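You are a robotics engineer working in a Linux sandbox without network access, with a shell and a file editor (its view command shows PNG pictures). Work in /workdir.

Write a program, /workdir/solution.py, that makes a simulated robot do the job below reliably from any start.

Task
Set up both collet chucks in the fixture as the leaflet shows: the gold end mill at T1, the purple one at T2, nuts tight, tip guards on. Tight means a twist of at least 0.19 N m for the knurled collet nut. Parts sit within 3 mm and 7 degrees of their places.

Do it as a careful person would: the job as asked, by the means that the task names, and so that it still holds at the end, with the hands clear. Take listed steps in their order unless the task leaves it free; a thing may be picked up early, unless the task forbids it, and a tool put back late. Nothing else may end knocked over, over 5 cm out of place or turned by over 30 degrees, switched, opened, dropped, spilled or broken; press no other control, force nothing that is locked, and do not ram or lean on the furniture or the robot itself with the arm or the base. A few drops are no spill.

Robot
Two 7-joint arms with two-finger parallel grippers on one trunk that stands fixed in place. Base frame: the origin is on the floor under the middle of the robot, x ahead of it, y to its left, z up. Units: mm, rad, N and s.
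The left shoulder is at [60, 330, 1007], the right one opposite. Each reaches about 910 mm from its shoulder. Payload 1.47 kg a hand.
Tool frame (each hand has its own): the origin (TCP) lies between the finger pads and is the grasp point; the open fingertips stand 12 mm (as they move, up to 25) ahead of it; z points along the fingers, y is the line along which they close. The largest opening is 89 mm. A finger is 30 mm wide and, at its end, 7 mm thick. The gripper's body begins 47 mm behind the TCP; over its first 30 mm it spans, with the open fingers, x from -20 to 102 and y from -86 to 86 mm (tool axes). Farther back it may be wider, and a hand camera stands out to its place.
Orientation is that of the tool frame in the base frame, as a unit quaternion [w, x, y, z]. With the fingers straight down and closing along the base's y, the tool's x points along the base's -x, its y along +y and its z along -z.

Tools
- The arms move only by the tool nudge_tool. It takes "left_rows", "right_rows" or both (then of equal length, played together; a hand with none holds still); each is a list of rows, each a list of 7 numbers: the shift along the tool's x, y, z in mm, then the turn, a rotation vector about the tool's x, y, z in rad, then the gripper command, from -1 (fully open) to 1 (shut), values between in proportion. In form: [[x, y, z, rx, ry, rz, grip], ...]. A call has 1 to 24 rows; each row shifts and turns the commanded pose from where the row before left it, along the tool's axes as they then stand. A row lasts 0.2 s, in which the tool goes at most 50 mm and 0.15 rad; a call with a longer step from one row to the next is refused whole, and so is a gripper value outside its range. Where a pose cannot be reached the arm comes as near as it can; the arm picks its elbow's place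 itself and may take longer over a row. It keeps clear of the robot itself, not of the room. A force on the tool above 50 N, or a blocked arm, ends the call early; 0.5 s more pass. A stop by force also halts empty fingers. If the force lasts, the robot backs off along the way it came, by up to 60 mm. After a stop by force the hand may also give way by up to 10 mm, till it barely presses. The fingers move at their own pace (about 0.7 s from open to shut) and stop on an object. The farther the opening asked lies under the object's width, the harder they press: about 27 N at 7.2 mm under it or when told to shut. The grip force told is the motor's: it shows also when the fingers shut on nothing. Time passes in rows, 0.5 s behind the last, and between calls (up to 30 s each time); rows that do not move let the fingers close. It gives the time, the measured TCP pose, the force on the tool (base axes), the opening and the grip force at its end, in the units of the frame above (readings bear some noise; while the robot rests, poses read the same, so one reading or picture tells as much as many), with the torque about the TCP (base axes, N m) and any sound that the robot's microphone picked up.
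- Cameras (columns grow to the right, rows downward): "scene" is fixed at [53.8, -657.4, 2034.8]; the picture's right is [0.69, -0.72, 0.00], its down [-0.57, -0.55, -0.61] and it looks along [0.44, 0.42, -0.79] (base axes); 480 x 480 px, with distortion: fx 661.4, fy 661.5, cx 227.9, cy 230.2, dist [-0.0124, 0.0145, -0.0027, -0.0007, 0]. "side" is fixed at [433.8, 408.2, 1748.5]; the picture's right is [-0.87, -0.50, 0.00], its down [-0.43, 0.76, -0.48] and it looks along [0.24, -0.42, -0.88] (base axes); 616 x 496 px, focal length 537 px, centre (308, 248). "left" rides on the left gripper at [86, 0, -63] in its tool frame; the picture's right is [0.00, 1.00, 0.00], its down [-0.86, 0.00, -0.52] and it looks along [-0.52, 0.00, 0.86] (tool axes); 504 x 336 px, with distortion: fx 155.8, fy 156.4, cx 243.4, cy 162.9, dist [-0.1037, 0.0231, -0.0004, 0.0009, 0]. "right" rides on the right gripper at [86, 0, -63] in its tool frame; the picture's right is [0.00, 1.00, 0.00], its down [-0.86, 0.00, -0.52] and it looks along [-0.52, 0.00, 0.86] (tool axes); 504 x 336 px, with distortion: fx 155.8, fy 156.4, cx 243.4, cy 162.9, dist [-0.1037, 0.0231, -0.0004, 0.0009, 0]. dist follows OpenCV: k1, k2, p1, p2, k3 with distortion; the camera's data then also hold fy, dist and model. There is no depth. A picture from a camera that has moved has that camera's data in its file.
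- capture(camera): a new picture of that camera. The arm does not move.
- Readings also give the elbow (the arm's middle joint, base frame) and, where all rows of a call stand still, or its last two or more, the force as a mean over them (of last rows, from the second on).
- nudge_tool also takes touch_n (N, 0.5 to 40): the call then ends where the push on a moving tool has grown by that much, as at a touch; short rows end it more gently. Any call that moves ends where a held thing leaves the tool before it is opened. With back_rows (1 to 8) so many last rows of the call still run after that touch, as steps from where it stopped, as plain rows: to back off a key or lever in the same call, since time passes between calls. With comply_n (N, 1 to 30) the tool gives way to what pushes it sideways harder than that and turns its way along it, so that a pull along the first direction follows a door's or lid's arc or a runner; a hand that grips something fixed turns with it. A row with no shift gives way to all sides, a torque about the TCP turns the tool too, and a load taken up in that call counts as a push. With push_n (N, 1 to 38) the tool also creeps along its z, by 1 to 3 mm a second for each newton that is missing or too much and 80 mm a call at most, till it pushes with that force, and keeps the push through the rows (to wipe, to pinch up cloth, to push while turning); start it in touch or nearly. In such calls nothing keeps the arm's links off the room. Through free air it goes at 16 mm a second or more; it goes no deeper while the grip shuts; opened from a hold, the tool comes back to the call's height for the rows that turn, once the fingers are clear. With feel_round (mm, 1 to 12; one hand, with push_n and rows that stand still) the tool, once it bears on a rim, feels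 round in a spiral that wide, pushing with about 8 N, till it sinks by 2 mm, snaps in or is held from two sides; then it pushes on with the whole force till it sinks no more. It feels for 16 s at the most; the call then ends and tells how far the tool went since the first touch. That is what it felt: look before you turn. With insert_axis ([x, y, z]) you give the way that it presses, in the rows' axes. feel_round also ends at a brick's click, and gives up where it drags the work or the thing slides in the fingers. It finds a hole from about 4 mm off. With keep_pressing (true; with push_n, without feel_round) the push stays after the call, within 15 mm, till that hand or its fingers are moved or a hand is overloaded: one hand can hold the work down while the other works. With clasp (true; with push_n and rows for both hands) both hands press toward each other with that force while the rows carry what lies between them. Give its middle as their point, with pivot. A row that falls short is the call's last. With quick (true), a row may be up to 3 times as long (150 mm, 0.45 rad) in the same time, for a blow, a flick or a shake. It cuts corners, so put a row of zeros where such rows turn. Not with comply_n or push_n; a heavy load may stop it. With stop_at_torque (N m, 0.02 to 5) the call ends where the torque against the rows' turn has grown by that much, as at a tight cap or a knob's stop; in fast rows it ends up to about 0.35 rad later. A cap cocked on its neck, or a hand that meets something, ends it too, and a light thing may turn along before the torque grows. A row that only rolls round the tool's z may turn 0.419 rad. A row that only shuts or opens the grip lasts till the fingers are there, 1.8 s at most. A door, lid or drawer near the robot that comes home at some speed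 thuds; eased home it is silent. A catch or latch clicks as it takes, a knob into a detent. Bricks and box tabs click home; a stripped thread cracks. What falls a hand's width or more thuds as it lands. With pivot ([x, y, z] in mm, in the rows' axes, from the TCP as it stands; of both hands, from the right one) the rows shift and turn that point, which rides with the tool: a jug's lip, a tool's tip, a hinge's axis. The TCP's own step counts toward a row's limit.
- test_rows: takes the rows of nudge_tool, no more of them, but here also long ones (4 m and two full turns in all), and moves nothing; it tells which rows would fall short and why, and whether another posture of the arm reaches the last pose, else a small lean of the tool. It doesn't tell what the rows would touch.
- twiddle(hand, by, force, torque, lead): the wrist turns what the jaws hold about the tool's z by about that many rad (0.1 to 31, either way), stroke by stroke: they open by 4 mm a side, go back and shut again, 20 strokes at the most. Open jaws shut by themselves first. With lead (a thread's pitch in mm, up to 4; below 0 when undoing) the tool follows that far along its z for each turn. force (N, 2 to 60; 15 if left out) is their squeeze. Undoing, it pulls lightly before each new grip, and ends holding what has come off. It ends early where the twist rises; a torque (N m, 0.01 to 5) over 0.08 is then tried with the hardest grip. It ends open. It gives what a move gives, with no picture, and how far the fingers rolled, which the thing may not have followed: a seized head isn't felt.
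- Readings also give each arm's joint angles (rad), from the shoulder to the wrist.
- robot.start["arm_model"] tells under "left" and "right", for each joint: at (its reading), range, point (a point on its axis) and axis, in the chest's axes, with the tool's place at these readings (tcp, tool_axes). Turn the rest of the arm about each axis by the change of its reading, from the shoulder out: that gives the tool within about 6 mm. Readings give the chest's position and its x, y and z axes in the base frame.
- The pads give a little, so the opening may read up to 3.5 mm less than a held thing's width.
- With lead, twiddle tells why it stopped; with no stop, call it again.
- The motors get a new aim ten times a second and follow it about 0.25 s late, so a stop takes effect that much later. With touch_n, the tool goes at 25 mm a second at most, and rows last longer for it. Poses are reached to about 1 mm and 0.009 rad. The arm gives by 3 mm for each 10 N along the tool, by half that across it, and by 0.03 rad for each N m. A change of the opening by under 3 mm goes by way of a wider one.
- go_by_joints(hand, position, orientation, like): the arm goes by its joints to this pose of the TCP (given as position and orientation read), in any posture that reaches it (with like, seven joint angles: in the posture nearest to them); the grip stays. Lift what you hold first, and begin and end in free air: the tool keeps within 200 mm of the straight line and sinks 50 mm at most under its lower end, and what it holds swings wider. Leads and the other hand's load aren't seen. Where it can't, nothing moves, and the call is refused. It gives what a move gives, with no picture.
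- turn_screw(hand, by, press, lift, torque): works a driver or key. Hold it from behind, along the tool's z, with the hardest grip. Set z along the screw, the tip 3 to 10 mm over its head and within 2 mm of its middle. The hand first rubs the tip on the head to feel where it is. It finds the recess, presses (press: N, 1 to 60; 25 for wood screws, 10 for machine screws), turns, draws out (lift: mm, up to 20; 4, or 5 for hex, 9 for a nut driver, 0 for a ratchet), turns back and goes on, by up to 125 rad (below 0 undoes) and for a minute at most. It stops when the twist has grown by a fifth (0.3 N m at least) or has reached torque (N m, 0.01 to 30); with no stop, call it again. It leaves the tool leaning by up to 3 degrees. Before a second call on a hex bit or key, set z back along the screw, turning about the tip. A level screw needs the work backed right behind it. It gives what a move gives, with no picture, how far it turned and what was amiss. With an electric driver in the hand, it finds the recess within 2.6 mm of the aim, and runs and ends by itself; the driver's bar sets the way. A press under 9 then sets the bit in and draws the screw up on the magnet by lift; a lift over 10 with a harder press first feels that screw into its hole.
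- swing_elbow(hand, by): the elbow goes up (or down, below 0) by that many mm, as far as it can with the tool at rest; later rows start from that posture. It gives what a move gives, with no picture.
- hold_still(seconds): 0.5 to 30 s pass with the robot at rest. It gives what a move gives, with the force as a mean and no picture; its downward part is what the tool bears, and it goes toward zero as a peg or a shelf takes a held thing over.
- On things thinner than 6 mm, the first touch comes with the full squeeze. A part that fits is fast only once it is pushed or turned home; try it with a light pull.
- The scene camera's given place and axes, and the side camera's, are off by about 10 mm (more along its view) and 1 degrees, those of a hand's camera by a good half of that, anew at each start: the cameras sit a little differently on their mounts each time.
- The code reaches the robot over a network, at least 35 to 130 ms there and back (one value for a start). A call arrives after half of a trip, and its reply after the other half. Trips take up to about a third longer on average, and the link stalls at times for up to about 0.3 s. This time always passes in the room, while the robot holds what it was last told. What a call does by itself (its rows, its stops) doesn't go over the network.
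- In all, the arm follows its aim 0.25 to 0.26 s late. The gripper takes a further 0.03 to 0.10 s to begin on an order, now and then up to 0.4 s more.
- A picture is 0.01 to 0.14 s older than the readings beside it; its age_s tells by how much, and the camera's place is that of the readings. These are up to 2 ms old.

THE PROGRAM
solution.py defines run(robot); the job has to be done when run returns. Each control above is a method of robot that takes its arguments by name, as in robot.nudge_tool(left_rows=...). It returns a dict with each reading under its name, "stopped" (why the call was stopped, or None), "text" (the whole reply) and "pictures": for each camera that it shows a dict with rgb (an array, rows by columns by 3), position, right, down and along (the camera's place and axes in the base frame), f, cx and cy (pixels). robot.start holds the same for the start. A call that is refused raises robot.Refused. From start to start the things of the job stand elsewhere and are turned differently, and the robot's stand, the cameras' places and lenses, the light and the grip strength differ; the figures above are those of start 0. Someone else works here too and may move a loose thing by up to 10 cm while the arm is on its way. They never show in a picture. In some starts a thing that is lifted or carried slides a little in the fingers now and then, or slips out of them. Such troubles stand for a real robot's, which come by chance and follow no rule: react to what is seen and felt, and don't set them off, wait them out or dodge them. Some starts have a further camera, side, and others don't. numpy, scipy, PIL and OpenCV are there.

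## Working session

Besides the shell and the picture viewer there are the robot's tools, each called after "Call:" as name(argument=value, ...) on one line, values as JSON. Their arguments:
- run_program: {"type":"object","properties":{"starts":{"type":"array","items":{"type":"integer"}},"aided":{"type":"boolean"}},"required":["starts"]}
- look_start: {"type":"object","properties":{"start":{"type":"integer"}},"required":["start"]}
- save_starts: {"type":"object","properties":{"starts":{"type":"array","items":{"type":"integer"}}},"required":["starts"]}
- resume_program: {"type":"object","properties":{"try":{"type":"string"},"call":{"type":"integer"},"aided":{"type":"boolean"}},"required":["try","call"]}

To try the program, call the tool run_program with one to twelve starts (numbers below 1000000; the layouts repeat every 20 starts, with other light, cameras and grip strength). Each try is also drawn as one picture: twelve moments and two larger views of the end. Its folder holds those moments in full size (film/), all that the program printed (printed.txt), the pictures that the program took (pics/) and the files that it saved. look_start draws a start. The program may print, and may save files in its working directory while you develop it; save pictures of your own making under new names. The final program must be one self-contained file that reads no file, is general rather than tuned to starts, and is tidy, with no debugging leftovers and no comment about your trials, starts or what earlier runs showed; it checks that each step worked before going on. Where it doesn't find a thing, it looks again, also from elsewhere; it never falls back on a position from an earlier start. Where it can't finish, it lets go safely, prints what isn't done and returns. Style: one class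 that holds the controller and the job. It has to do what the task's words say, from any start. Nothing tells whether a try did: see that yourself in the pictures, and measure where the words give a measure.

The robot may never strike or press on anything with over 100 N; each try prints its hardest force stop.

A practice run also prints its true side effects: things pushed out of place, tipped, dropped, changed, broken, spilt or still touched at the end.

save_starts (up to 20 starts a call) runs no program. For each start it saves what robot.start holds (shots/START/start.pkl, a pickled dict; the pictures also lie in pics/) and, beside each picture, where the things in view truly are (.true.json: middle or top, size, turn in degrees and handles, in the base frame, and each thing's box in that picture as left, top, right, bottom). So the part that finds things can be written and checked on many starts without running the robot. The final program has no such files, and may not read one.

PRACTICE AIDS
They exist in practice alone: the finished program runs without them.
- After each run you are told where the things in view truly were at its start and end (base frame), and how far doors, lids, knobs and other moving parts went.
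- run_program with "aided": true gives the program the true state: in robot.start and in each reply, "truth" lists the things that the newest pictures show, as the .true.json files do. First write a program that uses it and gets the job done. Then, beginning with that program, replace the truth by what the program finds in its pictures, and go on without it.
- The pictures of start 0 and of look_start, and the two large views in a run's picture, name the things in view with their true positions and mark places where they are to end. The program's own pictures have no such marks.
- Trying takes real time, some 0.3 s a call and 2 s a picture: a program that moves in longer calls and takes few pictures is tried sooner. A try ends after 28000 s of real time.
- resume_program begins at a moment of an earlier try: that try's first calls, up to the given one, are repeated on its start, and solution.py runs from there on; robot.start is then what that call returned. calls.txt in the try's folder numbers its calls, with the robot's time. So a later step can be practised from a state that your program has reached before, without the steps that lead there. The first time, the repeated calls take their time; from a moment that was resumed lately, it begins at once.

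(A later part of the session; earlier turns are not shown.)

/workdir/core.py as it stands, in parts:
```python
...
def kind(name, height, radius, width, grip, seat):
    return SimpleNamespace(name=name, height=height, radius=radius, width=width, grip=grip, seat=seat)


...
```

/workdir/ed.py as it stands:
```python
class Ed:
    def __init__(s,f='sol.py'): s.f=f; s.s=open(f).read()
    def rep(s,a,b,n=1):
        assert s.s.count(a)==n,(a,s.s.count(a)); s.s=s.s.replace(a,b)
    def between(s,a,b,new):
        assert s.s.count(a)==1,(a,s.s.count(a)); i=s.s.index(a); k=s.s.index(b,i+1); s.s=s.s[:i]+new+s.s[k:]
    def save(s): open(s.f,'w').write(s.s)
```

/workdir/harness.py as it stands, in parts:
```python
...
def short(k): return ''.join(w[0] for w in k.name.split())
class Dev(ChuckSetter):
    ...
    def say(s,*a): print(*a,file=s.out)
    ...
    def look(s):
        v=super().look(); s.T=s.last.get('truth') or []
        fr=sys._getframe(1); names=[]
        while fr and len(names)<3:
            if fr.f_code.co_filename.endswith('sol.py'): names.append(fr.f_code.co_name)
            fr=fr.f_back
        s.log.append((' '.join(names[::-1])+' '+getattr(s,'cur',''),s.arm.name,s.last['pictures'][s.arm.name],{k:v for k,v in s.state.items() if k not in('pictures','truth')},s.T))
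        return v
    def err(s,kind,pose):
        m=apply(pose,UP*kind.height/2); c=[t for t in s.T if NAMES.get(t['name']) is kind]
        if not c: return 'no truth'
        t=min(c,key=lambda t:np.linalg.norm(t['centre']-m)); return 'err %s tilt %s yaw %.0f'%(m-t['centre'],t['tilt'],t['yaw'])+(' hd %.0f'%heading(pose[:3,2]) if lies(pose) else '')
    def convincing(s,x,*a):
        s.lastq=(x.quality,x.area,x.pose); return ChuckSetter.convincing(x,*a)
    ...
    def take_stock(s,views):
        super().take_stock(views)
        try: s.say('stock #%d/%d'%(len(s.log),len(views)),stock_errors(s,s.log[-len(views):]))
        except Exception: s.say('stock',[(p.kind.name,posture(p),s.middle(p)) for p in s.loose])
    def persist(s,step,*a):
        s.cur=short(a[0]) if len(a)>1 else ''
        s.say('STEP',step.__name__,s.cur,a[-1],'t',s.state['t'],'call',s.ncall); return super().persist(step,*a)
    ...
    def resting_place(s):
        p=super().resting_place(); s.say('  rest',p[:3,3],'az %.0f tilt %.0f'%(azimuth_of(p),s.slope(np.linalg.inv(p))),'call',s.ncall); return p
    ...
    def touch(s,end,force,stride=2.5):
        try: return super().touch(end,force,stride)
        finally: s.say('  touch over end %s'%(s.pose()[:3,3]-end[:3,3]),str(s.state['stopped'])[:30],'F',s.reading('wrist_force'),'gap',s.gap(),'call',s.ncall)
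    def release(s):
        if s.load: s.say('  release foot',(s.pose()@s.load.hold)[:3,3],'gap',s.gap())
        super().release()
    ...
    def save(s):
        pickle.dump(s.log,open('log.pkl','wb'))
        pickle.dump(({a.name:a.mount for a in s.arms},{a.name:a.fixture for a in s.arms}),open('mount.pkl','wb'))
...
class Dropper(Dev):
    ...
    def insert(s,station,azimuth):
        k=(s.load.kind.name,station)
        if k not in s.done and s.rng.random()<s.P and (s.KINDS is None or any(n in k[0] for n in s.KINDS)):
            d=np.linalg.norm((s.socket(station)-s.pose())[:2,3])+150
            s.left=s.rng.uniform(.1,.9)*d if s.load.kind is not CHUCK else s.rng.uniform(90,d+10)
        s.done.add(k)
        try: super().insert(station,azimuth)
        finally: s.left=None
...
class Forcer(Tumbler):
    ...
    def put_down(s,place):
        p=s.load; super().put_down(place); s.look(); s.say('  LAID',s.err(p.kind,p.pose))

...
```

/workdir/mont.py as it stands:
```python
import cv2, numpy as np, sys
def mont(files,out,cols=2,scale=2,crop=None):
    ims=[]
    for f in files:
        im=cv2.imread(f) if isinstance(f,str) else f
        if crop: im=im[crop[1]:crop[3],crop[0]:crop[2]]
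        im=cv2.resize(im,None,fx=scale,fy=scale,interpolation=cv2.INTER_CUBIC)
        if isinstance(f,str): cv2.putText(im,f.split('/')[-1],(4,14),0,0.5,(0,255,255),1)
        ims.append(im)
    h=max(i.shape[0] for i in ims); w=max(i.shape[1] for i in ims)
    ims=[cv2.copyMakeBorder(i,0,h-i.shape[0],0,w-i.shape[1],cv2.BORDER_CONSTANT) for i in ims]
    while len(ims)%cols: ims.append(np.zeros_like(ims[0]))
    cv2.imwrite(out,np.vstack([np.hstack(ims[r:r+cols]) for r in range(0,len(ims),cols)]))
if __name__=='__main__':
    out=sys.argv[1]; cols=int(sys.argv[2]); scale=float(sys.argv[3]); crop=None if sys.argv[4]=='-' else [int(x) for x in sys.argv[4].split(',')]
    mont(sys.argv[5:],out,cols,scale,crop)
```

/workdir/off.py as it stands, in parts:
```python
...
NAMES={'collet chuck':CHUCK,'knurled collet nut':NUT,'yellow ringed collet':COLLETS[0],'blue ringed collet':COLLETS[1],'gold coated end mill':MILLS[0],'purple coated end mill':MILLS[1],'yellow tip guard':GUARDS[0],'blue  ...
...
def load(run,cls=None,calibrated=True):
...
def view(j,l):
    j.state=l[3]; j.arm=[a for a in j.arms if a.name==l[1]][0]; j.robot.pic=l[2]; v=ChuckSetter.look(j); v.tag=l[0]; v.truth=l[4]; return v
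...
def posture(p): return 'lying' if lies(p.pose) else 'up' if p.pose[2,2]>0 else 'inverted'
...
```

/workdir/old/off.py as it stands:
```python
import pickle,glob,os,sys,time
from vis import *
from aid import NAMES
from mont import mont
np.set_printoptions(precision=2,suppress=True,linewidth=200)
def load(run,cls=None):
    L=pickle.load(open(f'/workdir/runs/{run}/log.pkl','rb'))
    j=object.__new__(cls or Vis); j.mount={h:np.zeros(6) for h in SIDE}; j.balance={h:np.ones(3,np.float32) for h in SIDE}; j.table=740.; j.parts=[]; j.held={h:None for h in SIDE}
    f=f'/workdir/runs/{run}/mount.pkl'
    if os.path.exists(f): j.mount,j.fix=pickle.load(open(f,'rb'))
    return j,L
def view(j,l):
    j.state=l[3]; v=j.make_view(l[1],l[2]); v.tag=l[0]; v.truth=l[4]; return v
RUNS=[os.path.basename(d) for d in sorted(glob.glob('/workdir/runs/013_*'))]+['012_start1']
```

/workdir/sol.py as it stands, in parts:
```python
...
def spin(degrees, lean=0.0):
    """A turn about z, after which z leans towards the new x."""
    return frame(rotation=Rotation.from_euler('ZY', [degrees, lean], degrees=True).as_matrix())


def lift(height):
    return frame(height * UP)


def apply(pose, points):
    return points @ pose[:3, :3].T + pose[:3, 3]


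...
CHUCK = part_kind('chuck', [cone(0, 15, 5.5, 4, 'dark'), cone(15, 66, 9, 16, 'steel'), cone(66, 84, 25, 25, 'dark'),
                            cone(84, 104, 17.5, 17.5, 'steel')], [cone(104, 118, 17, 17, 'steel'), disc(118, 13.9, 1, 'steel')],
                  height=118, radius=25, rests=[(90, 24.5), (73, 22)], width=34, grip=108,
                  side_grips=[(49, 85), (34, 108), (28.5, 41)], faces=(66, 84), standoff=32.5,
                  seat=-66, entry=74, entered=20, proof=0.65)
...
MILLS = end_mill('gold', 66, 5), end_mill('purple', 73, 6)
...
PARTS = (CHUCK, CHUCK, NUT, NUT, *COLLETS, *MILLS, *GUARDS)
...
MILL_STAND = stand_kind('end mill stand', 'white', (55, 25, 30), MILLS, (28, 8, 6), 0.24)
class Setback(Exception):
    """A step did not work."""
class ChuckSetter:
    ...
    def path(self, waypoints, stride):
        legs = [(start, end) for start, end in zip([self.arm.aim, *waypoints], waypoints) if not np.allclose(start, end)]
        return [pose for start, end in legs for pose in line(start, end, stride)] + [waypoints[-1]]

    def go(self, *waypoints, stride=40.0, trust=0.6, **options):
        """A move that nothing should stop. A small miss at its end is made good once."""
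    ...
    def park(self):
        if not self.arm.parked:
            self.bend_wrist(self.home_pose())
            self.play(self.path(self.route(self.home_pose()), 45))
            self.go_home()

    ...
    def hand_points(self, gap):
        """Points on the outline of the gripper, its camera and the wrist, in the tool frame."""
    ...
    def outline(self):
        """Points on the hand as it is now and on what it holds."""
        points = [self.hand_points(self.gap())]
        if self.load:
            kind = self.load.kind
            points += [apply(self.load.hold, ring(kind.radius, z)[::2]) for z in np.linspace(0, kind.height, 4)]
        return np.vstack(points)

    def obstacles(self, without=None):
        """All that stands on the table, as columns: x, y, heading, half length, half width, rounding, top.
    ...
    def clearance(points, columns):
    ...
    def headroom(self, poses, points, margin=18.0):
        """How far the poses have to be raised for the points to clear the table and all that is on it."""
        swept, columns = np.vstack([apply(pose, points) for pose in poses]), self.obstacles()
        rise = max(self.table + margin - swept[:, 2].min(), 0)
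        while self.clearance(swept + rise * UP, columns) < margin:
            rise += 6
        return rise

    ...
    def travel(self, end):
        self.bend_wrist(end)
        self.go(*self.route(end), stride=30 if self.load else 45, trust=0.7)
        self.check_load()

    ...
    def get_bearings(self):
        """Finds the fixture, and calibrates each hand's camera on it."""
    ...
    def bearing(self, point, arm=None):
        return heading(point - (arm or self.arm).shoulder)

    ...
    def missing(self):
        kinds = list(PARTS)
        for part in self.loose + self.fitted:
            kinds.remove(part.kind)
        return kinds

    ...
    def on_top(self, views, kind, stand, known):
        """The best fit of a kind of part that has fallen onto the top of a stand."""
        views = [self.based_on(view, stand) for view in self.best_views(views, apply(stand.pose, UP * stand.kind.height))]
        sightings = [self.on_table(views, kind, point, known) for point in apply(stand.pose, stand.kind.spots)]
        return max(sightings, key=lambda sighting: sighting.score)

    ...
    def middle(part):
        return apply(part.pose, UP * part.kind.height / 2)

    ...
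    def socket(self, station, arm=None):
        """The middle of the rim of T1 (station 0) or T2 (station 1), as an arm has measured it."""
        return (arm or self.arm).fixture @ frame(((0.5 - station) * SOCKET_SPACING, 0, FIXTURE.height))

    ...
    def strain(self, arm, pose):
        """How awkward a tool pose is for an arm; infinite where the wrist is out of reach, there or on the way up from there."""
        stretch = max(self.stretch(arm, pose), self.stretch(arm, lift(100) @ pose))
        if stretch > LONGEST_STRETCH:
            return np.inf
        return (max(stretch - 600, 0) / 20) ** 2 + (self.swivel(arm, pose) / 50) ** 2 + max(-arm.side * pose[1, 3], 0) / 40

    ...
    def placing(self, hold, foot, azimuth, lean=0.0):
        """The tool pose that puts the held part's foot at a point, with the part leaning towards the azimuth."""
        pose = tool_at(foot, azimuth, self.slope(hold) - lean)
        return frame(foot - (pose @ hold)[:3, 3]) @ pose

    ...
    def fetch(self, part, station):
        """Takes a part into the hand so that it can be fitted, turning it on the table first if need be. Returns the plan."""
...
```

```bash
cd /workdir; cat > t26.py <<'E'
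from off import *
# replay all logged surveys with a chuck or mill off its place
runs=sorted(os.path.basename(os.path.dirname(f)) for f in glob.glob('runs/0[234]*/log.pkl') if os.path.exists(os.path.dirname(f)+'/mount.pkl') and os.path.basename(os.path.dirname(f))[:3]>='027')
part=int(sys.argv[1])
for run in runs[part::2]:
    j,L=load(run); k=0; seen=set()
    while k<len(L)-3:
        if all('survey' in l[0] and 'closer' not in l[0] for l in L[k:k+4]):
            T=list({tuple(t['centre']):t for l in L[k:k+4] for t in (l[4] or [])}.values())
            off=[t for t in T if NAMES.get(t['name']) in (CHUCK,*MILLS) and (t['tilt']>20 or t['centre'][2]<(803 if NAMES[t['name']] is CHUCK else 777))]
            key=tuple(tuple(np.round(np.array(t['centre'])/10)) for t in off)
            if off and key not in seen:
                seen.add(key); j.fitted=[]; j.loose=[]
                for t in T:
                    if t['name'] in NAMES and t['centre'][2]>812 and abs(t['centre'][0]-723)<8:
                        st=int(t['centre'][1]<-55); kind=NAMES[t['name']]
                        if sum(p.kind is kind for p in j.fitted)<PARTS.count(kind): j.fitted.append(Record(kind=kind,pose=j.socket(st)@lift(kind.seat),support='station',base=None))
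                V=[view(j,l) for l in L[k:k+4]]; tops=[]
                def ot(*a):
                    r=ChuckSetter.on_top(j,*a); tops.append(r); return r
                j.on_top=ot
                t0=time.time(); j.take_stock(V); o=[]
                for p in j.loose:
                    if p.kind in (CHUCK,*MILLS) and p.support=='table':
                        n=[a for a,v in NAMES.items() if v is p.kind][0]; e=min([np.linalg.norm(j.middle(p)-u['centre']) for u in T if u['name']==n] or [999])
                        o.append('%s %s%s e%.0f s%.0f q%.2f'%(n[:6],posture(p),' TOP' if p.base else '',e,p.score,p.quality))
                print(run,k,o,'tops',['%.0f/%.0f/%.2f'%(t.score,t.area,t.quality) for t in tops[:2]],[m.name for m in j.missing() if m in (CHUCK,*MILLS)],'%.0fs'%(time.time()-t0),flush=True)
            k+=4
        else: k+=1
E
export OMP_NUM_THREADS=1; (timeout 540 python t26.py 0 > v/t26a.txt 2>&1 &) ; timeout 540 python t26.py 1 > v/t26b.txt 2>&1; sleep 20; cat v/t26a.txt v/t26b.txt | cut -c1-190
```

```text
028_start1 152 ['gold c up e1 s93 q0.71'] tops ['0/0/0.00'] [] 6s
028_start1 162 ['gold c up e1 s80 q0.65'] tops ['0/0/0.00'] [] 7s
028_start1 172 ['gold c lying e1 s200 q0.60'] tops ['0/0/0.00'] [] 7s
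028_start5 50 ['purple up e1 s143 q0.43'] tops ['48/259/0.19'] [] 6s
028_start5 60 ['purple up e1 s36 q0.19'] tops ['48/270/0.18'] [] 6s
028_start5 72 ['gold c up e1 s97 q0.83', 'purple up e0 s39 q0.21'] tops ['2/339/0.01', '0/466/0.00'] [] 8s
028_start5 82 ['gold c up e1 s102 q0.79', 'purple up e1 s40 q0.21'] tops ['2/339/0.01', '43/308/0.14'] [] 8s
028_start5 92 ['gold c up e1 s70 q0.58', 'purple up e1 s41 q0.22'] tops ['6/328/0.02', '5/445/0.01'] [] 8s
028_start5 139 ['purple lying e1 s229 q0.53', 'gold c up e1 s84 q0.70'] tops ['3/342/0.01', '48/248/0.20'] [] 9s
028_start5 149 ['purple lying e1 s227 q0.52', 'gold c lying e1 s210 q0.62'] tops ['0/0/0.00', '0/0/0.00'] [] 8s
029_start1 21 ['collet lying e1 s2585 q0.55'] tops ['346/1702/0.21'] [] 10s
029_start18 21 ['collet lying e2 s3972 q0.60'] tops ['0/1/0.04'] [] 9s
029_start18 45 ['collet lying e417 s697 q0.15'] tops ['1/2/0.08'] [] 8s
029_start5 21 ['collet lying e2 s3559 q0.50'] tops ['0/1/0.01'] [] 9s
029_start5 40 ['collet lying e3 s2951 q0.51'] tops ['75/308/0.24'] [] 10s
030_start1 21 ['collet lying e1 s3430 q0.57'] tops ['151/1681/0.09'] [] 10s
030_start1 48 ['collet lying e46 s987 q0.16'] tops ['0/0/0.00'] [] 9s
030_start11 21 ['collet lying e1 s3326 q0.60'] tops ['387/1157/0.35'] [] 10s
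030_start18 21 ['collet lying e1 s3601 q0.57'] tops ['1/3/0.11'] [] 10s
030_start18 39 ['collet lying e2 s3316 q0.53'] tops ['1/2/0.11'] [] 9s
030_start5 21 ['collet lying e2 s2893 q0.51'] tops ['53/361/0.14'] [] 10s
030_start5 40 ['collet lying e38 s2827 q0.51'] tops ['93/335/0.27'] [] 9s
031_start1 54 ['gold c lying e1 s206 q0.60'] tops ['0/0/0.00'] [] 7s
031_start1 71 ['gold c lying e1 s210 q0.63'] tops ['0/0/0.00'] [] 7s
031_start1 88 ['gold c lying e1 s222 q0.65'] tops ['0/0/0.00'] [] 7s
031_start1 126 ['gold c lying e1 s219 q0.63', 'purple lying e1 s192 q0.46'] tops ['0/0/0.00', '0/0/0.00'] [] 8s
031_start1 143 ['gold c lying e1 s220 q0.64', 'purple lying e1 s176 q0.51'] tops ['0/0/0.00', '0/0/0.00'] [] 9s
031_start1 160 ['gold c lying e1 s222 q0.65', 'purple lying e1 s222 q0.54'] tops ['0/0/0.00', '0/0/0.00'] [] 9s
031_start18 58 ['purple lying e1 s206 q0.46'] tops ['0/0/0.00'] [] 7s
031_start18 67 [] tops ['0/0/0.00', '0/0/0.00'] ['purple end mill'] 8s
031_start18 79 ['gold c up e1 s68 q0.58'] tops ['0/0/0.00', '0/0/0.00'] ['purple end mill'] 9s
031_start18 89 ['gold c lying e1 s196 q0.57'] tops ['0/0/0.00', '0/0/0.00'] ['purple end mill'] 9s
031_start18 106 ['gold c lying e1 s198 q0.56'] tops ['0/0/0.00', '0/0/0.00'] ['purple end mill'] 9s
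031_start18 114 ['collet lying e51 s2689 q0.41', 'gold c lying e1 s200 q0.57'] tops ['327/2358/0.14', '0/0/0.00'] ['purple end mill'] 13s
027_start24 61 ['gold c lying e1 s232 q0.63'] tops ['11/289/0.04'] [] 5s
028_start18 20 ['purple lying e1 s212 q0.46'] tops ['20/256/0.08'] [] 7s
028_start18 30 ['purple lying e1 s221 q0.47'] tops ['21/254/0.08'] [] 7s
029_start14 21 ['collet lying e1 s3969 q0.59'] tops ['12/18/0.49'] [] 8s
029_start3 21 ['collet lying e3 s3854 q0.64'] tops ['0/0/0.00'] [] 8s
029_start7 30 ['collet inverted e55 s1254 q0.48'] tops ['1/4/0.15'] [] 8s
030_start10 21 ['collet lying e1 s3315 q0.54'] tops ['0/0/0.00'] [] 9s
030_start10 40 ['collet lying e4 s2834 q0.51'] tops ['0/0/0.00'] [] 9s
030_start14 21 ['collet lying e2 s3494 q0.55'] tops ['13/19/0.50'] [] 9s
030_start14 40 ['collet lying e4 s3242 q0.59'] tops ['0/0/0.00'] [] 9s
030_start3 21 ['collet lying e3 s2133 q0.54'] tops ['696/1929/0.37'] [] 9s
030_start7 21 ['collet lying e1 s3492 q0.55'] tops ['0/1/0.04'] [] 9s
030_start7 45 ['collet lying e14 s2872 q0.48'] tops ['151/635/0.25'] [] 8s
031_start10 20 ['collet lying e2 s3073 q0.58'] tops ['0/6/0.04'] [] 9s
031_start10 30 ['collet lying e2 s3190 q0.58'] tops ['0/0/0.00'] [] 11s
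031_start10 47 ['collet lying e3 s3247 q0.58', 'purple lying e1 s185 q0.48'] tops ['0/0/0.00', '0/0/0.00'] [] 13s
031_start10 64 ['collet lying e3 s3164 q0.57', 'purple lying e2 s214 q0.53'] tops ['0/0/0.00', '0/0/0.00'] [] 13s
031_start10 81 ['collet lying e2 s3101 q0.57', 'purple lying e1 s235 q0.55'] tops ['0/0/0.00', '0/0/0.00'] [] 12s
031_start10 90 ['collet lying e2 s3188 q0.58', 'purple lying e0 s238 q0.55'] tops ['0/0/0.00', '0/0/0.00'] [] 11s
031_start10 108 ['collet lying e5 s2935 q0.49', 'purple lying e1 s231 q0.55'] tops ['0/0/0.00', '0/0/0.00'] [] 13s
031_start5 20 ['collet lying e47 s2469 q0.42'] tops ['83/208/0.37'] [] 11s
031_start5 47 ['collet lying e3 s3386 q0.54'] tops ['2/9/0.15'] [] 10s
032_start14 20 ['collet up e2 s2317 q0.48'] tops ['7/11/0.44'] [] 10s
032_start5 20 ['collet lying e162 s705 q0.18'] tops ['0/0/0.00'] [] 9s
032_start5 28 ['collet inverted TOP e851 s67 q0.29'] tops ['67/229/0.29', '0/3/0.05'] ['chuck'] 12s
042_start66 21 ['collet lying e2 s3716 q0.59'] tops ['312/2677/0.12'] [] 9s
042_start76 37 ['collet up e1 s3350 q0.51'] tops ['22/36/0.52'] [] 11s
042_start76 83 ['gold c lying TOP e1 s243 q0.69'] tops ['243/361/0.69'] [] 4s
045_start66 0 ['collet lying e2 s3129 q0.59'] tops ['280/1520/0.19'] [] 9s
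```

```bash
cd /workdir; python - <<'E'
from ed import Ed
e=Ed()
e.rep('''            sightings += [self.on_top(views, kind, stand, known)
                          for stand in self.furniture[1:] for kind in kinds if kind in stand.kind.holds]
''','''            for stand, kind in itertools.product(self.furniture[1:], kinds):
                sightings += self.on_top(views, kind, stand, known) if kind in stand.kind.holds else []
''')
e.rep('''        """The best fit of a kind of part that has fallen onto the top of a stand."""''','''        """Clear sightings of a kind of part that has fallen onto the top of a stand."""''')
e.rep('''        return max(sightings, key=lambda sighting: sighting.score)

    def on_table''','''        return [sighting for sighting in sightings if self.convincing(sighting, 0.35)]

    def on_table''')
e.save()
E
cat >> harness.py <<'E'

class Topper(Dev):
    """Practice only: lets the end mills topple onto their stand's top, and fetches them again."""
    def __init__(s,r):
        super().__init__(r); s.rng=np.random.default_rng(int(r.start['pictures']['scene']['rgb'][::7,::7].sum()))
    def on_top(s,views,kind,stand,known):
        r=super().on_top(views,kind,stand,known)
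        if r: b=max(r,key=lambda x:x.score); s.say('  top',short(kind),'s%.0f q%.2f'%(b.score,b.quality),s.middle(b))
        return r
    def topple(s,kind,station):
        part=[p for p in s.loose if p.kind is kind][0]; stand=[f for f in s.furniture if f.kind is MILL_STAND][0]
        s.fetch(part,station); cols=s.obstacles(); others=[p for p in s.loose if p.kind in MILLS and p is not part and p.support=='stand']
        for _ in range(3000):
            foot=apply(stand.pose,np.r_[s.rng.uniform(-50,50),s.rng.uniform(-21,21),35]); az=s.bearing(foot)+s.rng.uniform(-85,85)
            d=spin(az)[:3,0]; mid=apply(np.linalg.inv(stand.pose),foot+d*kind.height/2); f=apply(np.linalg.inv(stand.pose),foot)
            pose=s.placing(part.hold,foot,az,55)
            if abs(mid[0])<45 and abs(mid[1])<16 and np.hypot(abs(f[0])-28,f[1])>12 and np.isfinite(s.strain(s.arm,pose)) \
               and s.clearance(apply(pose,s.hand_points(30)),cols)>5 and all(np.linalg.norm((foot+d*t-p.pose[:3,3])[:2])>16 for p in others for t in range(0,80,5)): break
        else: raise Setback('no pose')
        s.travel(lift(s.headroom([pose],s.outline()))@pose); s.touch(lift(-3)@pose,3,2); s.release(); s.surveyed=False
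    def again(s,kind,station):
        parts=[p for p in s.loose if p.kind is kind]
        if not parts: raise Setback('none found')
        part=parts[0]; s.say('  WHERE',part.support,'TOP' if part.base else '',posture(part))
        s.fetch(part,station); s.go(lift(60)@s.arm.aim,stride=20); s.look(); s.say('  HELD',s.err(kind,s.pose()@part.hold))
        s.put_down(s.resting_place()); part.support,part.base='table',None
    def run(s):
        s.get_bearings()
        for station in s.rng.permutation(2):
            kind=MILLS[station]
            if s.persist(s.topple,kind,int(station)): s.say('RESULT',s.persist(s.again,kind,int(station)))
        s.park()
E
cat > solution.py <<'E'
import sys; sys.path.insert(0,'/workdir')
import harness
def run(robot): harness.run(robot,harness.Topper)
E
awk 'length>130' sol.py; python -c "import harness"
```

```text
(no output)
```

Call:
run_program(starts=[1,3,5,7,10,14,18,20], aided=true)

```text
start 1: the program ran to its end; ended at 1388 s after 852 calls; force stops 0; side effects: none; picture: runs/046_start1/film.png
truly, at the start (base frame, mm): collet chuck middle [738.0, 272.0, 807.0], turned -50.0 degrees; yellow ringed collet middle [657.0, -188.0, 758.0], turned 111.0 degrees; gold coated end mill middle [778.0, -322.0, 779.0], turned 70.0 degrees; yellow tip guard middle [605.0, -226.0, 752.0], turned 76.0 degrees; collet chuck middle [705.0, 189.0, 807.0], turned -8.0 degrees; blue ringed collet middle [606.0, -288.0, 758.0], turned 103.0 degrees; purple coated end mill middle [758.0, -375.0, 782.0], turned 110.0 degrees; blue tip guard middle [595.0, -339.0, 752.0], turned 75.0 degrees; knurled collet nut middle [569.0, 105.0, 751.0], turned 114.0 degrees; knurled collet nut middle [529.0, 232.0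, 751.0], turned 97.0 degrees
truly, at the end (base frame, mm): collet chuck middle [738.0, 272.0, 807.0], turned -50.0 degrees; yellow ringed collet middle [657.0, -188.0, 758.0], turned 111.0 degrees; gold coated end mill middle [774.0, -322.0, 779.0], turned 66.0 degrees; yellow tip guard middle [605.0, -226.0, 752.0], turned 76.0 degrees; collet chuck middle [705.0, 189.0, 807.0], turned -8.0 degrees; blue ringed collet middle [606.0, -288.0, 758.0], turned 103.0 degrees; purple coated end mill middle [752.0, -373.0, 782.0], turned 116.0 degrees; blue tip guard middle [595.0, -339.0, 752.0], turned 75.0 degrees; knurled collet nut middle [569.0, 105.0, 751.0], turned 114.0 degrees; knurled collet nut middle [529.0, 232.0, 751.0], turned 97.0 degrees; chuck stand middle [722.0, 231.0, 777.0], turned -112.0 degrees; end mill stand middle [763.0, -347.0, 755.0], turned -113.0 degrees

start 3: the program ran to its end; ended at 773 s after 458 calls; force stops 0; side effects: none; picture: runs/046_start3/film.png
truly, at the start (base frame, mm): collet chuck middle [730.0, 251.0, 807.0], turned -51.0 degrees; yellow ringed collet middle [576.0, -183.0, 758.0], turned 74.0 degrees; gold coated end mill middle [719.0, -215.0, 779.0], turned 101.0 degrees; yellow tip guard middle [538.0, -290.0, 752.0], turned 67.0 degrees; collet chuck middle [695.0, 168.0, 807.0], turned -9.0 degrees; blue ringed collet middle [560.0, -229.0, 758.0], turned 82.0 degrees; purple coated end mill middle [730.0, -270.0, 782.0], turned 141.0 degrees; blue tip guard middle [650.0, -251.0, 752.0], turned 67.0 degrees; knurled collet nut middle [583.0, 134.0, 751.0], turned 118.0 degrees; knurled collet nut middle [535.0, 288.0, 751.0], turned 71.0 degrees
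truly, at the end (base frame, mm): collet chuck middle [730.0, 251.0, 807.0], turned -51.0 degrees; yellow ringed collet middle [576.0, -183.0, 758.0], turned 74.0 degrees; gold coated end mill middle [664.0, -335.0, 745.0], turned 19.0 degrees; yellow tip guard middle [538.0, -290.0, 752.0], turned 67.0 degrees; collet chuck middle [695.0, 168.0, 807.0], turned -9.0 degrees; blue ringed collet middle [560.0, -229.0, 758.0], turned 82.0 degrees; purple coated end mill middle [608.0, -95.0, 746.0], turned 3.0 degrees; blue tip guard middle [631.0, -199.0, 752.0], turned 77.0 degrees; knurled collet nut middle [583.0, 134.0, 751.0], turned 118.0 degrees; knurled collet nut middle [535.0, 288.0, 751.0], turned 71.0 degrees; chuck stand middle [713.0, 210.0, 777.0], turned -113.0 degrees; end mill stand middle [724.0, -242.0, 755.0], turned -79.0 degrees

start 5: the program ran to its end; ended at 1110 s after 675 calls; force stops 0; side effects: none; picture: runs/046_start5/film.png
truly, at the start (base frame, mm): collet chuck middle [685.0, 248.0, 807.0], turned -4.0 degrees; yellow ringed collet middle [633.0, -184.0, 758.0], turned 64.0 degrees; gold coated end mill middle [753.0, -279.0, 779.0], turned 69.0 degrees; yellow tip guard middle [579.0, -305.0, 752.0], turned 71.0 degrees; collet chuck middle [722.0, 165.0, 807.0], turned 38.0 degrees; blue ringed collet middle [722.0, -407.0, 758.0], turned 83.0 degrees; purple coated end mill middle [733.0, -331.0, 782.0], turned 109.0 degrees; blue tip guard middle [526.0, -326.0, 752.0], turned 73.0 degrees; knurled collet nut middle [542.0, 47.0, 751.0], turned 94.0 degrees; knurled collet nut middle [542.0, 285.0, 751.0], turned 121.0 degrees
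truly, at the end (base frame, mm): collet chuck middle [685.0, 248.0, 807.0], turned -4.0 degrees; yellow ringed collet middle [633.0, -184.0, 758.0], turned 64.0 degrees; gold coated end mill middle [638.0, -254.0, 745.0], turned 27.0 degrees; yellow tip guard middle [579.0, -305.0, 752.0], turned 71.0 degrees; collet chuck middle [722.0, 165.0, 807.0], turned 38.0 degrees; blue ringed collet middle [722.0, -407.0, 758.0], turned 83.0 degrees; purple coated end mill middle [730.0, -328.0, 782.0], turned 100.0 degrees; blue tip guard middle [526.0, -326.0, 752.0], turned 73.0 degrees; knurled collet nut middle [542.0, 47.0, 751.0], turned 94.0 degrees; knurled collet nut middle [542.0, 285.0, 751.0], turned 121.0 degrees; chuck stand middle [704.0, 207.0, 777.0], turned -66.0 degrees; end mill stand middle [741.0, -302.0, 755.0], turned -113.0 degrees

start 7: the program ran to its end; ended at 1482 s after 899 calls; force stops 0; side effects: none; picture: runs/046_start7/film.png
truly, at the start (base frame, mm): collet chuck middle [687.0, 274.0, 807.0], turned -10.0 degrees; yellow ringed collet middle [607.0, -204.0, 758.0], turned 55.0 degrees; gold coated end mill middle [768.0, -345.0, 779.0], turned 67.0 degrees; yellow tip guard middle [606.0, -312.0, 752.0], turned 95.0 degrees; collet chuck middle [715.0, 189.0, 807.0], turned 32.0 degrees; blue ringed collet middle [658.0, -338.0, 758.0], turned 98.0 degrees; purple coated end mill middle [746.0, -396.0, 782.0], turned 107.0 degrees; blue tip guard middle [569.0, -376.0, 752.0], turned 112.0 degrees; knurled collet nut middle [540.0, 42.0, 751.0], turned 103.0 degrees; knurled collet nut middle [580.0, 278.0, 751.0], turned 108.0 degrees
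truly, at the end (base frame, mm): collet chuck middle [687.0, 274.0, 807.0], turned -10.0 degrees; yellow ringed collet middle [607.0, -204.0, 758.0], turned 55.0 degrees; gold coated end mill middle [766.0, -347.0, 779.0], turned 67.0 degrees; yellow tip guard middle [606.0, -312.0, 752.0], turned 95.0 degrees; collet chuck middle [715.0, 189.0, 807.0], turned 32.0 degrees; blue ringed collet middle [658.0, -338.0, 758.0], turned 98.0 degrees; purple coated end mill middle [744.0, -398.0, 782.0], turned 107.0 degrees; blue tip guard middle [569.0, -376.0, 752.0], turned 112.0 degrees; knurled collet nut middle [540.0, 42.0, 751.0], turned 103.0 degrees; knurled collet nut middle [580.0, 278.0, 751.0], turned 108.0 degrees; chuck stand middle [701.0, 231.0, 777.0], turned -72.0 degrees; end mill stand middle [755.0, -372.0, 755.0], turned -113.0 degrees

start 10: the program ran to its end; ended at 1497 s after 910 calls; force stops 0; side effects: none; picture: runs/046_start10/film.png
truly, at the start (base frame, mm): collet chuck middle [674.0, 300.0, 807.0], turned 0.0 degrees; yellow ringed collet middle [640.0, -202.0, 758.0], turned 75.0 degrees; gold coated end mill middle [734.0, -326.0, 779.0], turned 112.0 degrees; yellow tip guard middle [538.0, -319.0, 752.0], turned 98.0 degrees; collet chuck middle [716.0, 220.0, 807.0], turned 42.0 degrees; blue ringed collet middle [639.0, -405.0, 758.0], turned 61.0 degrees; purple coated end mill middle [755.0, -378.0, 782.0], turned 152.0 degrees; blue tip guard middle [517.0, -251.0, 752.0], turned 100.0 degrees; knurled collet nut middle [577.0, 98.0, 751.0], turned 122.0 degrees; knurled collet nut middle [577.0, 203.0, 751.0], turned 67.0 degrees; chuck stand middle [695.0, 260.0, 777.0], turned -62.0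 degrees
truly, at the end (base frame, mm): collet chuck middle [674.0, 300.0, 807.0], turned 0.0 degrees; yellow ringed collet middle [640.0, -202.0, 758.0], turned 75.0 degrees; gold coated end mill middle [728.0, -329.0, 779.0], turned 110.0 degrees; yellow tip guard middle [538.0, -319.0, 752.0], turned 98.0 degrees; collet chuck middle [716.0, 220.0, 807.0], turned 42.0 degrees; blue ringed collet middle [639.0, -405.0, 758.0], turned 61.0 degrees; purple coated end mill middle [748.0, -380.0, 782.0], turned 149.0 degrees; blue tip guard middle [517.0, -251.0, 752.0], turned 100.0 degrees; knurled collet nut middle [577.0, 98.0, 751.0], turned 122.0 degrees; knurled collet nut middle [577.0, 203.0, 751.0], turned 67.0 degrees; chuck stand middle [695.0, 260.0, 777.0], turned -62.0 degrees; end mill stand middle [738.0, -354.0, 755.0], turned -67.0 degrees

start 14: the program ran to its end; ended at 1490 s after 899 calls; force stops 0; side effects: none; picture: runs/046_start14/film.png
truly, at the start (base frame, mm): collet chuck middle [705.0, 298.0, 807.0], turned 3.0 degrees; yellow ringed collet middle [574.0, -166.0, 758.0], turned 92.0 degrees; gold coated end mill middle [750.0, -363.0, 779.0], turned 62.0 degrees; yellow tip guard middle [621.0, -207.0, 752.0], turned 62.0 degrees; collet chuck middle [751.0, 221.0, 807.0], turned 45.0 degrees; blue ringed collet middle [668.0, -257.0, 758.0], turned 54.0 degrees; purple coated end mill middle [723.0, -413.0, 782.0], turned 102.0 degrees; blue tip guard middle [618.0, -295.0, 752.0], turned 70.0 degrees; knurled collet nut middle [608.0, 53.0, 751.0], turned 89.0 degrees; knurled collet nut middle [564.0, 183.0, 751.0], turned 86.0 degrees; end mill stand middle [736.0, -388.0, 755.0], turned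 -118.0 degrees
truly, at the end (base frame, mm): collet chuck middle [705.0, 298.0, 807.0], turned 3.0 degrees; yellow ringed collet middle [574.0, -166.0, 758.0], turned 92.0 degrees; gold coated end mill middle [746.0, -367.0, 779.0], turned 61.0 degrees; yellow tip guard middle [621.0, -207.0, 752.0], turned 62.0 degrees; collet chuck middle [751.0, 221.0, 807.0], turned 45.0 degrees; blue ringed collet middle [668.0, -257.0, 758.0], turned 54.0 degrees; purple coated end mill middle [719.0, -417.0, 782.0], turned 97.0 degrees; blue tip guard middle [618.0, -295.0, 752.0], turned 70.0 degrees; knurled collet nut middle [608.0, 53.0, 751.0], turned 89.0 degrees; knurled collet nut middle [564.0, 183.0, 751.0], turned 86.0 degrees; chuck stand middle [728.0, 260.0, 777.0], turned -59.0 degrees; end mill stand middle [732.0, -392.0, 755.0], turned -117.0 degrees

start 18: the program ran to its end; ended at 259 s after 170 calls; force stops 0; side effects: none; picture: runs/046_start18/film.png
truly, at the start (base frame, mm): collet chuck middle [726.0, 285.0, 807.0], turned -30.0 degrees; yellow ringed collet middle [580.0, -176.0, 758.0], turned 56.0 degrees; gold coated end mill middle [738.0, -281.0, 779.0], turned 56.0 degrees; yellow tip guard middle [541.0, -283.0, 752.0], turned 98.0 degrees; collet chuck middle [722.0, 195.0, 807.0], turned 12.0 degrees; blue ringed collet middle [681.0, -397.0, 758.0], turned 71.0 degrees; purple coated end mill middle [707.0, -327.0, 782.0], turned 96.0 degrees; blue tip guard middle [625.0, -363.0, 752.0], turned 119.0 degrees; knurled collet nut middle [612.0, 70.0, 751.0], turned 95.0 degrees; knurled collet nut middle [553.0, 264.0, 751.0], turned 92.0 degrees; chuck stand middle [724.0, 240.0, 777.0], turned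 -92.0 degrees; end mill stand middle [723.0, -304.0, 755.0], turned -124.0 degrees
truly, at the end (base frame, mm): collet chuck middle [726.0, 285.0, 807.0], turned -30.0 degrees; yellow ringed collet middle [580.0, -176.0, 758.0], turned 56.0 degrees; gold coated end mill middle [613.0, -294.0, 745.0], turned 164.0 degrees; yellow tip guard middle [541.0, -283.0, 752.0], turned 98.0 degrees; collet chuck middle [722.0, 195.0, 807.0], turned 12.0 degrees; blue ringed collet middle [681.0, -397.0, 758.0], turned 71.0 degrees; purple coated end mill middle [643.0, -454.0, 746.0], turned 8.0 degrees; blue tip guard middle [625.0, -363.0, 752.0], turned 119.0 degrees; knurled collet nut middle [612.0, 70.0, 751.0], turned 95.0 degrees; knurled collet nut middle [553.0, 264.0, 751.0], turned 92.0 degrees; chuck stand middle [724.0, 240.0, 777.0], turned -92.0 degrees; end mill stand middle [722.0, -303.0, 755.0], turned -123.0 degrees

start 20: the program ran to its end; ended at 1421 s after 898 calls; force stops 0; side effects: none; picture: runs/046_start20/film.png
truly, at the start (base frame, mm): collet chuck middle [738.0, 304.0, 807.0], turned -31.0 degrees; yellow ringed collet middle [518.0, -161.0, 758.0], turned 101.0 degrees; gold coated end mill middle [781.0, -280.0, 779.0], turned 64.0 degrees; yellow tip guard middle [635.0, -163.0, 752.0], turned 75.0 degrees; collet chuck middle [732.0, 214.0, 807.0], turned 11.0 degrees; blue ringed collet middle [649.0, -376.0, 758.0], turned 120.0 degrees; purple coated end mill middle [756.0, -331.0, 782.0], turned 104.0 degrees; blue tip guard middle [576.0, -360.0, 752.0], turned 78.0 degrees; knurled collet nut middle [583.0, 102.0, 751.0], turned 82.0 degrees; knurled collet nut middle [575.0, 280.0, 751.0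], turned 75.0 degrees; chuck stand middle [735.0, 259.0, 777.0], turned -93.0 degrees
truly, at the end (base frame, mm): collet chuck middle [738.0, 304.0, 807.0], turned -31.0 degrees; yellow ringed collet middle [518.0, -161.0, 758.0], turned 101.0 degrees; gold coated end mill middle [777.0, -275.0, 779.0], turned 54.0 degrees; yellow tip guard middle [635.0, -163.0, 752.0], turned 75.0 degrees; collet chuck middle [732.0, 214.0, 807.0], turned 11.0 degrees; blue ringed collet middle [649.0, -376.0, 758.0], turned 120.0 degrees; purple coated end mill middle [753.0, -326.0, 782.0], turned 105.0 degrees; blue tip guard middle [576.0, -360.0, 752.0], turned 78.0 degrees; knurled collet nut middle [583.0, 102.0, 751.0], turned 82.0 degrees; knurled collet nut middle [575.0, 280.0, 751.0], turned 75.0 degrees; chuck stand middle [735.0, 259.0, 777.0], turned -93.0 degrees; end mill stand middle [765.0, -301.0, 755.0], turned -114.0 degrees
```

```bash
cd /workdir; cp old/sol_041.py solution.py; cp sol.py old/sol_046.py; grep -h SETBACK runs/046_*/dev.txt | cut -c1-60 | sed 's/ t [0-9].*//' | sort | uniq -c; for s in 3 5 18; do echo "== $s"; grep -A22 "STEP again" runs/046_start$s/dev.txt | grep -v "    miss\|^stock" | cut -c1-170; done
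```

```text
    113   SETBACK no pose
      6   SETBACK the gold end mill is moving
      1   SETBACK the purple end mill is no longer where it was
== 3
STEP again pem 1 t 144.8 call 96
  top pem s237 q0.58 [ 708.4 -204.6  775.4]
  WHERE table TOP lying
  examine #32 lying q0.50 err [ 0.7 -1.6 -0.5] tilt 90 yaw -2 hd 83
  plan [ 708.7 -204.6  775.5] right cost 9.8 az 83->18 tilt -10->80 roll -0  call 113
  refine #32 q0.39 a383 err [ 1.6 -1.7 -0.5] tilt 90 yaw -2 hd 83
  refine #33 q0.33 a371 err [-1.9 -1.3 -0.5] tilt 90 yaw -2 hd 83
  refine #34 q0.33 a371 err [-1.9 -1.3 -0.5] tilt 90 yaw -2 hd 83
  touch over end [1.1 0.6 3.5] stopped in row 13 (right hand) F [-0.5 -0.1  1. ] gap 24.6 call 121
  HELD err [ 0.4 -1.4 -1.2] tilt 90 yaw -8 hd 83
  rest [606.9 -72.5 765.2] az 93 tilt -10 call 126
  touch over end [-0.4 -0.6  6.3] stopped in row 11 (right hand) F [-0.3 -0.1 -0.8] gap 11.7 call 128
  release foot [ 609.7 -132.9  747.1] gap 11.7
RESULT True
STEP topple gem 0 t 198.9 call 131
  plan [ 719.7 -216.2  778.4] right cost 0.2 az 10->27 tilt 24->24 roll 0  call 132
  refine #36 q0.98 a133 err [ 0.2  0.  -0.6] tilt 0 yaw 101
  refine #37 q1.01 a171 err [ 0.2  0.3 -0.6] tilt 0 yaw 101
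  refine #38 q1.01 a372 err [-0.3 -0.5 -0.6] tilt 0 yaw 101
  touch over end [-0.3  0.6  2.5] stopped in row 11 (right hand) F [0.4 0.7 0.4] gap 10.0 call 142
  release foot [ 706.7 -243.5  774.1] gap 10.0
STEP again gem 0 t 219.2 call 145
  top gem s205 q0.59 [ 711.  -279.6  774.4]
  top pem s121 q0.41 [ 710.7 -283.1  775.4]
  WHERE table TOP lying
  examine #45 lying q0.66 err [-0.5 -0.6 -0.5] tilt 90 yaw 9 hd -82
  plan [ 709.5 -279.6  774.5] right cost 5.8 az -82->27 tilt -15->75 roll 0  call 162
  refine #45 q0.65 a309 err [ 1.2 -0.4 -0.5] tilt 90 yaw 9 hd -82
  refine #46 q0.72 a264 err [-0.9 -0.7 -0.5] tilt 90 yaw 9 hd -82
  refine #47 q0.32 a453 err [ 4.7  0.2 -0.5] tilt 90 yaw 9 hd -82
  SETBACK the gold end mill is moving t 258.6 call 169 [ 0.1  0.9 -0.2  1.3  0.5  1.1  1.2] 23.3
  top gem s211 q0.62 [ 710.6 -279.7  774.4]
  top pem s125 q0.42 [ 710.6 -283.1  775.4]
  WHERE table TOP lying
  examine #54 lying q0.65 err [-0.4 -0.7 -0.5] tilt 90 yaw 9 hd -82
  plan [ 709.6 -279.7  774.5] right cost 5.8 az -82->27 tilt -15->75 roll 0  call 188
  refine #54 q0.61 a313 err [ 1.1 -0.4 -0.5] tilt 90 yaw 9 hd -82
  refine #55 q0.61 a285 err [ 0.3 -0.6 -0.5] tilt 90 yaw 9 hd -82
  refine #56 q0.31 a446 err [ 4.5  0.1 -0.5] tilt 90 yaw 9 hd -82
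  SETBACK the gold end mill is moving t 299.2 call 195 [ 0.1  0.9 -0.2  1.2  0.5  1.1  1.2] 22.7
  top gem s225 q0.62 [ 710.9 -279.2  774.4]
  top pem s140 q0.42 [ 710.9 -281.3  775.4]
== 5
STEP again gem 0 t 277.6 call 175
  top gem s215 q0.72 [ 771.2 -281.6  774.6]
  WHERE table TOP lying
  examine #59 lying q0.69 err [-0.2  0.6 -0.5] tilt 90 yaw 68 hd -23
  plan [ 770.8 -282.4  774.5] right cost 18.7 az -23->-23 tilt 15->15 roll 0 RELAY call 194
  refine #59 q0.60 a255 err [-0.4  0.  -0.5] tilt 90 yaw 68 hd -23
  refine #60 q0.34 a298 err [-0.2  0.6 -0.5] tilt 90 yaw 68 hd -23
  refine #61 q0.29 a350 err [-0.2  0.5 -0.5] tilt 90 yaw 68 hd -23
  touch over end [ 0.4 -0.1  1. ] None F [ 1.4 -1.1  1.4] gap 23.6 call 202
  rest [ 645.2 -268.1  767.2] az -62 tilt 15 call 205
  touch over end [1.1 0.3 4.8] stopped in row 11 (right hand) F [-0.2  0.2  0.9] gap 10.2 call 207
  release foot [ 623.5 -224.2  745.2] gap 10.2
  examine #64 lying q0.62 err [ 0.5  0.8 -0.5] tilt 90 yaw 27 hd -63
  plan [ 638.5 -252.2  744.5] right cost 4.9 az -63->27 tilt -15->75 roll 0  call 215
  refine #64 q0.69 a457 err [ 0.2  0.6 -0.5] tilt 90 yaw 27 hd -63
  refine #65 q0.71 a511 err [-0.1  0.5 -0.5] tilt 90 yaw 27 hd -63
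  refine #66 q0.73 a535 err [-0.3  0.4 -0.5] tilt 90 yaw 27 hd -63
  touch over end [-0.7 -0.2  6.1] stopped in row 7 (right hand): F [ 0.2  0.4 -0.2] gap 22.7 call 223
  HELD err [-0.8  0.2  1.4] tilt 90 yaw 27 hd -63
  rest [ 647.4 -272.5  768.4] az -62 tilt -15 call 228
  touch over end [-0.  -0.3  3.8] stopped in row 11 (right hand) F [-0.1 -0.7 -0.6] gap 9.4 call 230
  release foot [ 622.6 -224.6  745.9] gap 9.4
== 18
STEP again pem 1 t 101.8 call 67
  WHERE stand  up
  plan [ 711.6 -350.3  782. ] right cost 0.0 az -2->18 tilt 24->24 roll -0  call 80
  refine #23 q0.26 a418 err [-127.6  169.6   -0. ] tilt 90 yaw 11
  SETBACK the purple end mill is no longer where it was t 128.5 call 82 [-0.   0.4 -0.   1.9  0.   0.4 -0. ] 88.9
  top pem s202 q0.51 [ 707.6 -343.1  775.5]
  WHERE table TOP lying
  examine #30 lying q0.62 err [ 0.1  0.9 -0.5] tilt 90 yaw 11 hd -79
  plan [ 708.1 -343.1  775.5] right cost 10.8 az -79->18 tilt -15->75 roll 0  call 101
  refine #30 q0.66 a326 err [-0.2  0.8 -0.5] tilt 90 yaw 11 hd -79
  refine #31 q0.62 a362 err [ 0.1  0.9 -0.5] tilt 90 yaw 11 hd -79
  refine #32 q0.49 a406 err [-1.6  0.6 -0.5] tilt 90 yaw 11 hd -79
  touch over end [-1.3  0.3  0. ] None F [ 0.5 -0.5 -0.1] gap 24.7 call 109
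  HELD err [-1.   0.5 -0.4] tilt 90 yaw 10 hd -79
  rest [ 640.9 -478.1  767.8] az -82 tilt -15 call 114
  touch over end [2.5 0.3 4.3] stopped in row 12 (right hand) F [-0.2 -0.7 -0.1] gap 12.0 call 116
  release foot [ 634.9 -417.4  745.7] gap 12.0
RESULT True
STEP topple gem 0 t 182.1 call 119
  plan [ 737.8 -279.8  778.5] right cost 0.2 az 4->27 tilt 24->24 roll 0  call 120
  refine #34 q1.00 a119 err [ 0.8  1.2 -0.5] tilt 0 yaw 56
--
STEP again gem 0 t 202.3 call 133
  top gem s206 q0.67 [ 710.  -303.8  774.5]
  WHERE table TOP lying
  examine #43 lying q0.74 err [ 0.1  0.5 -0.5] tilt 90 yaw 172 hd 82
  plan [ 710.1 -305.5  774.5] right cost 5.7 az 82->27 tilt -15->75 roll 0  call 150
  refine #43 q0.83 a388 err [ 0.6  0.4 -0.5] tilt 90 yaw 172 hd 82
  refine #44 q0.77 a436 err [ 1.5  0.3 -0.5] tilt 90 yaw 172 hd 82
  refine #45 q0.79 a436 err [ 1.   0.4 -0.5] tilt 90 yaw 172 hd 82
  touch over end [ 0.6 -0.2  6. ] stopped in row 10 (right hand) F [-0.1  0.2  0.7] gap 22.5 call 158
  HELD err [-0.6 -0.9  1.4] tilt 90 yaw 172 hd 82
  rest [ 614.8 -273.3  768.1] az 74 tilt -15 call 163
  touch over end [0.8 0.5 4. ] stopped in row 10 (right hand) F [ 0.1 -0.5 -0.4] gap 9.8 call 165
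  release foot [ 600.2 -325.   745.9] gap 9.8
RESULT True
END t 259.4 calls 170 pics 47 cpu 38
```

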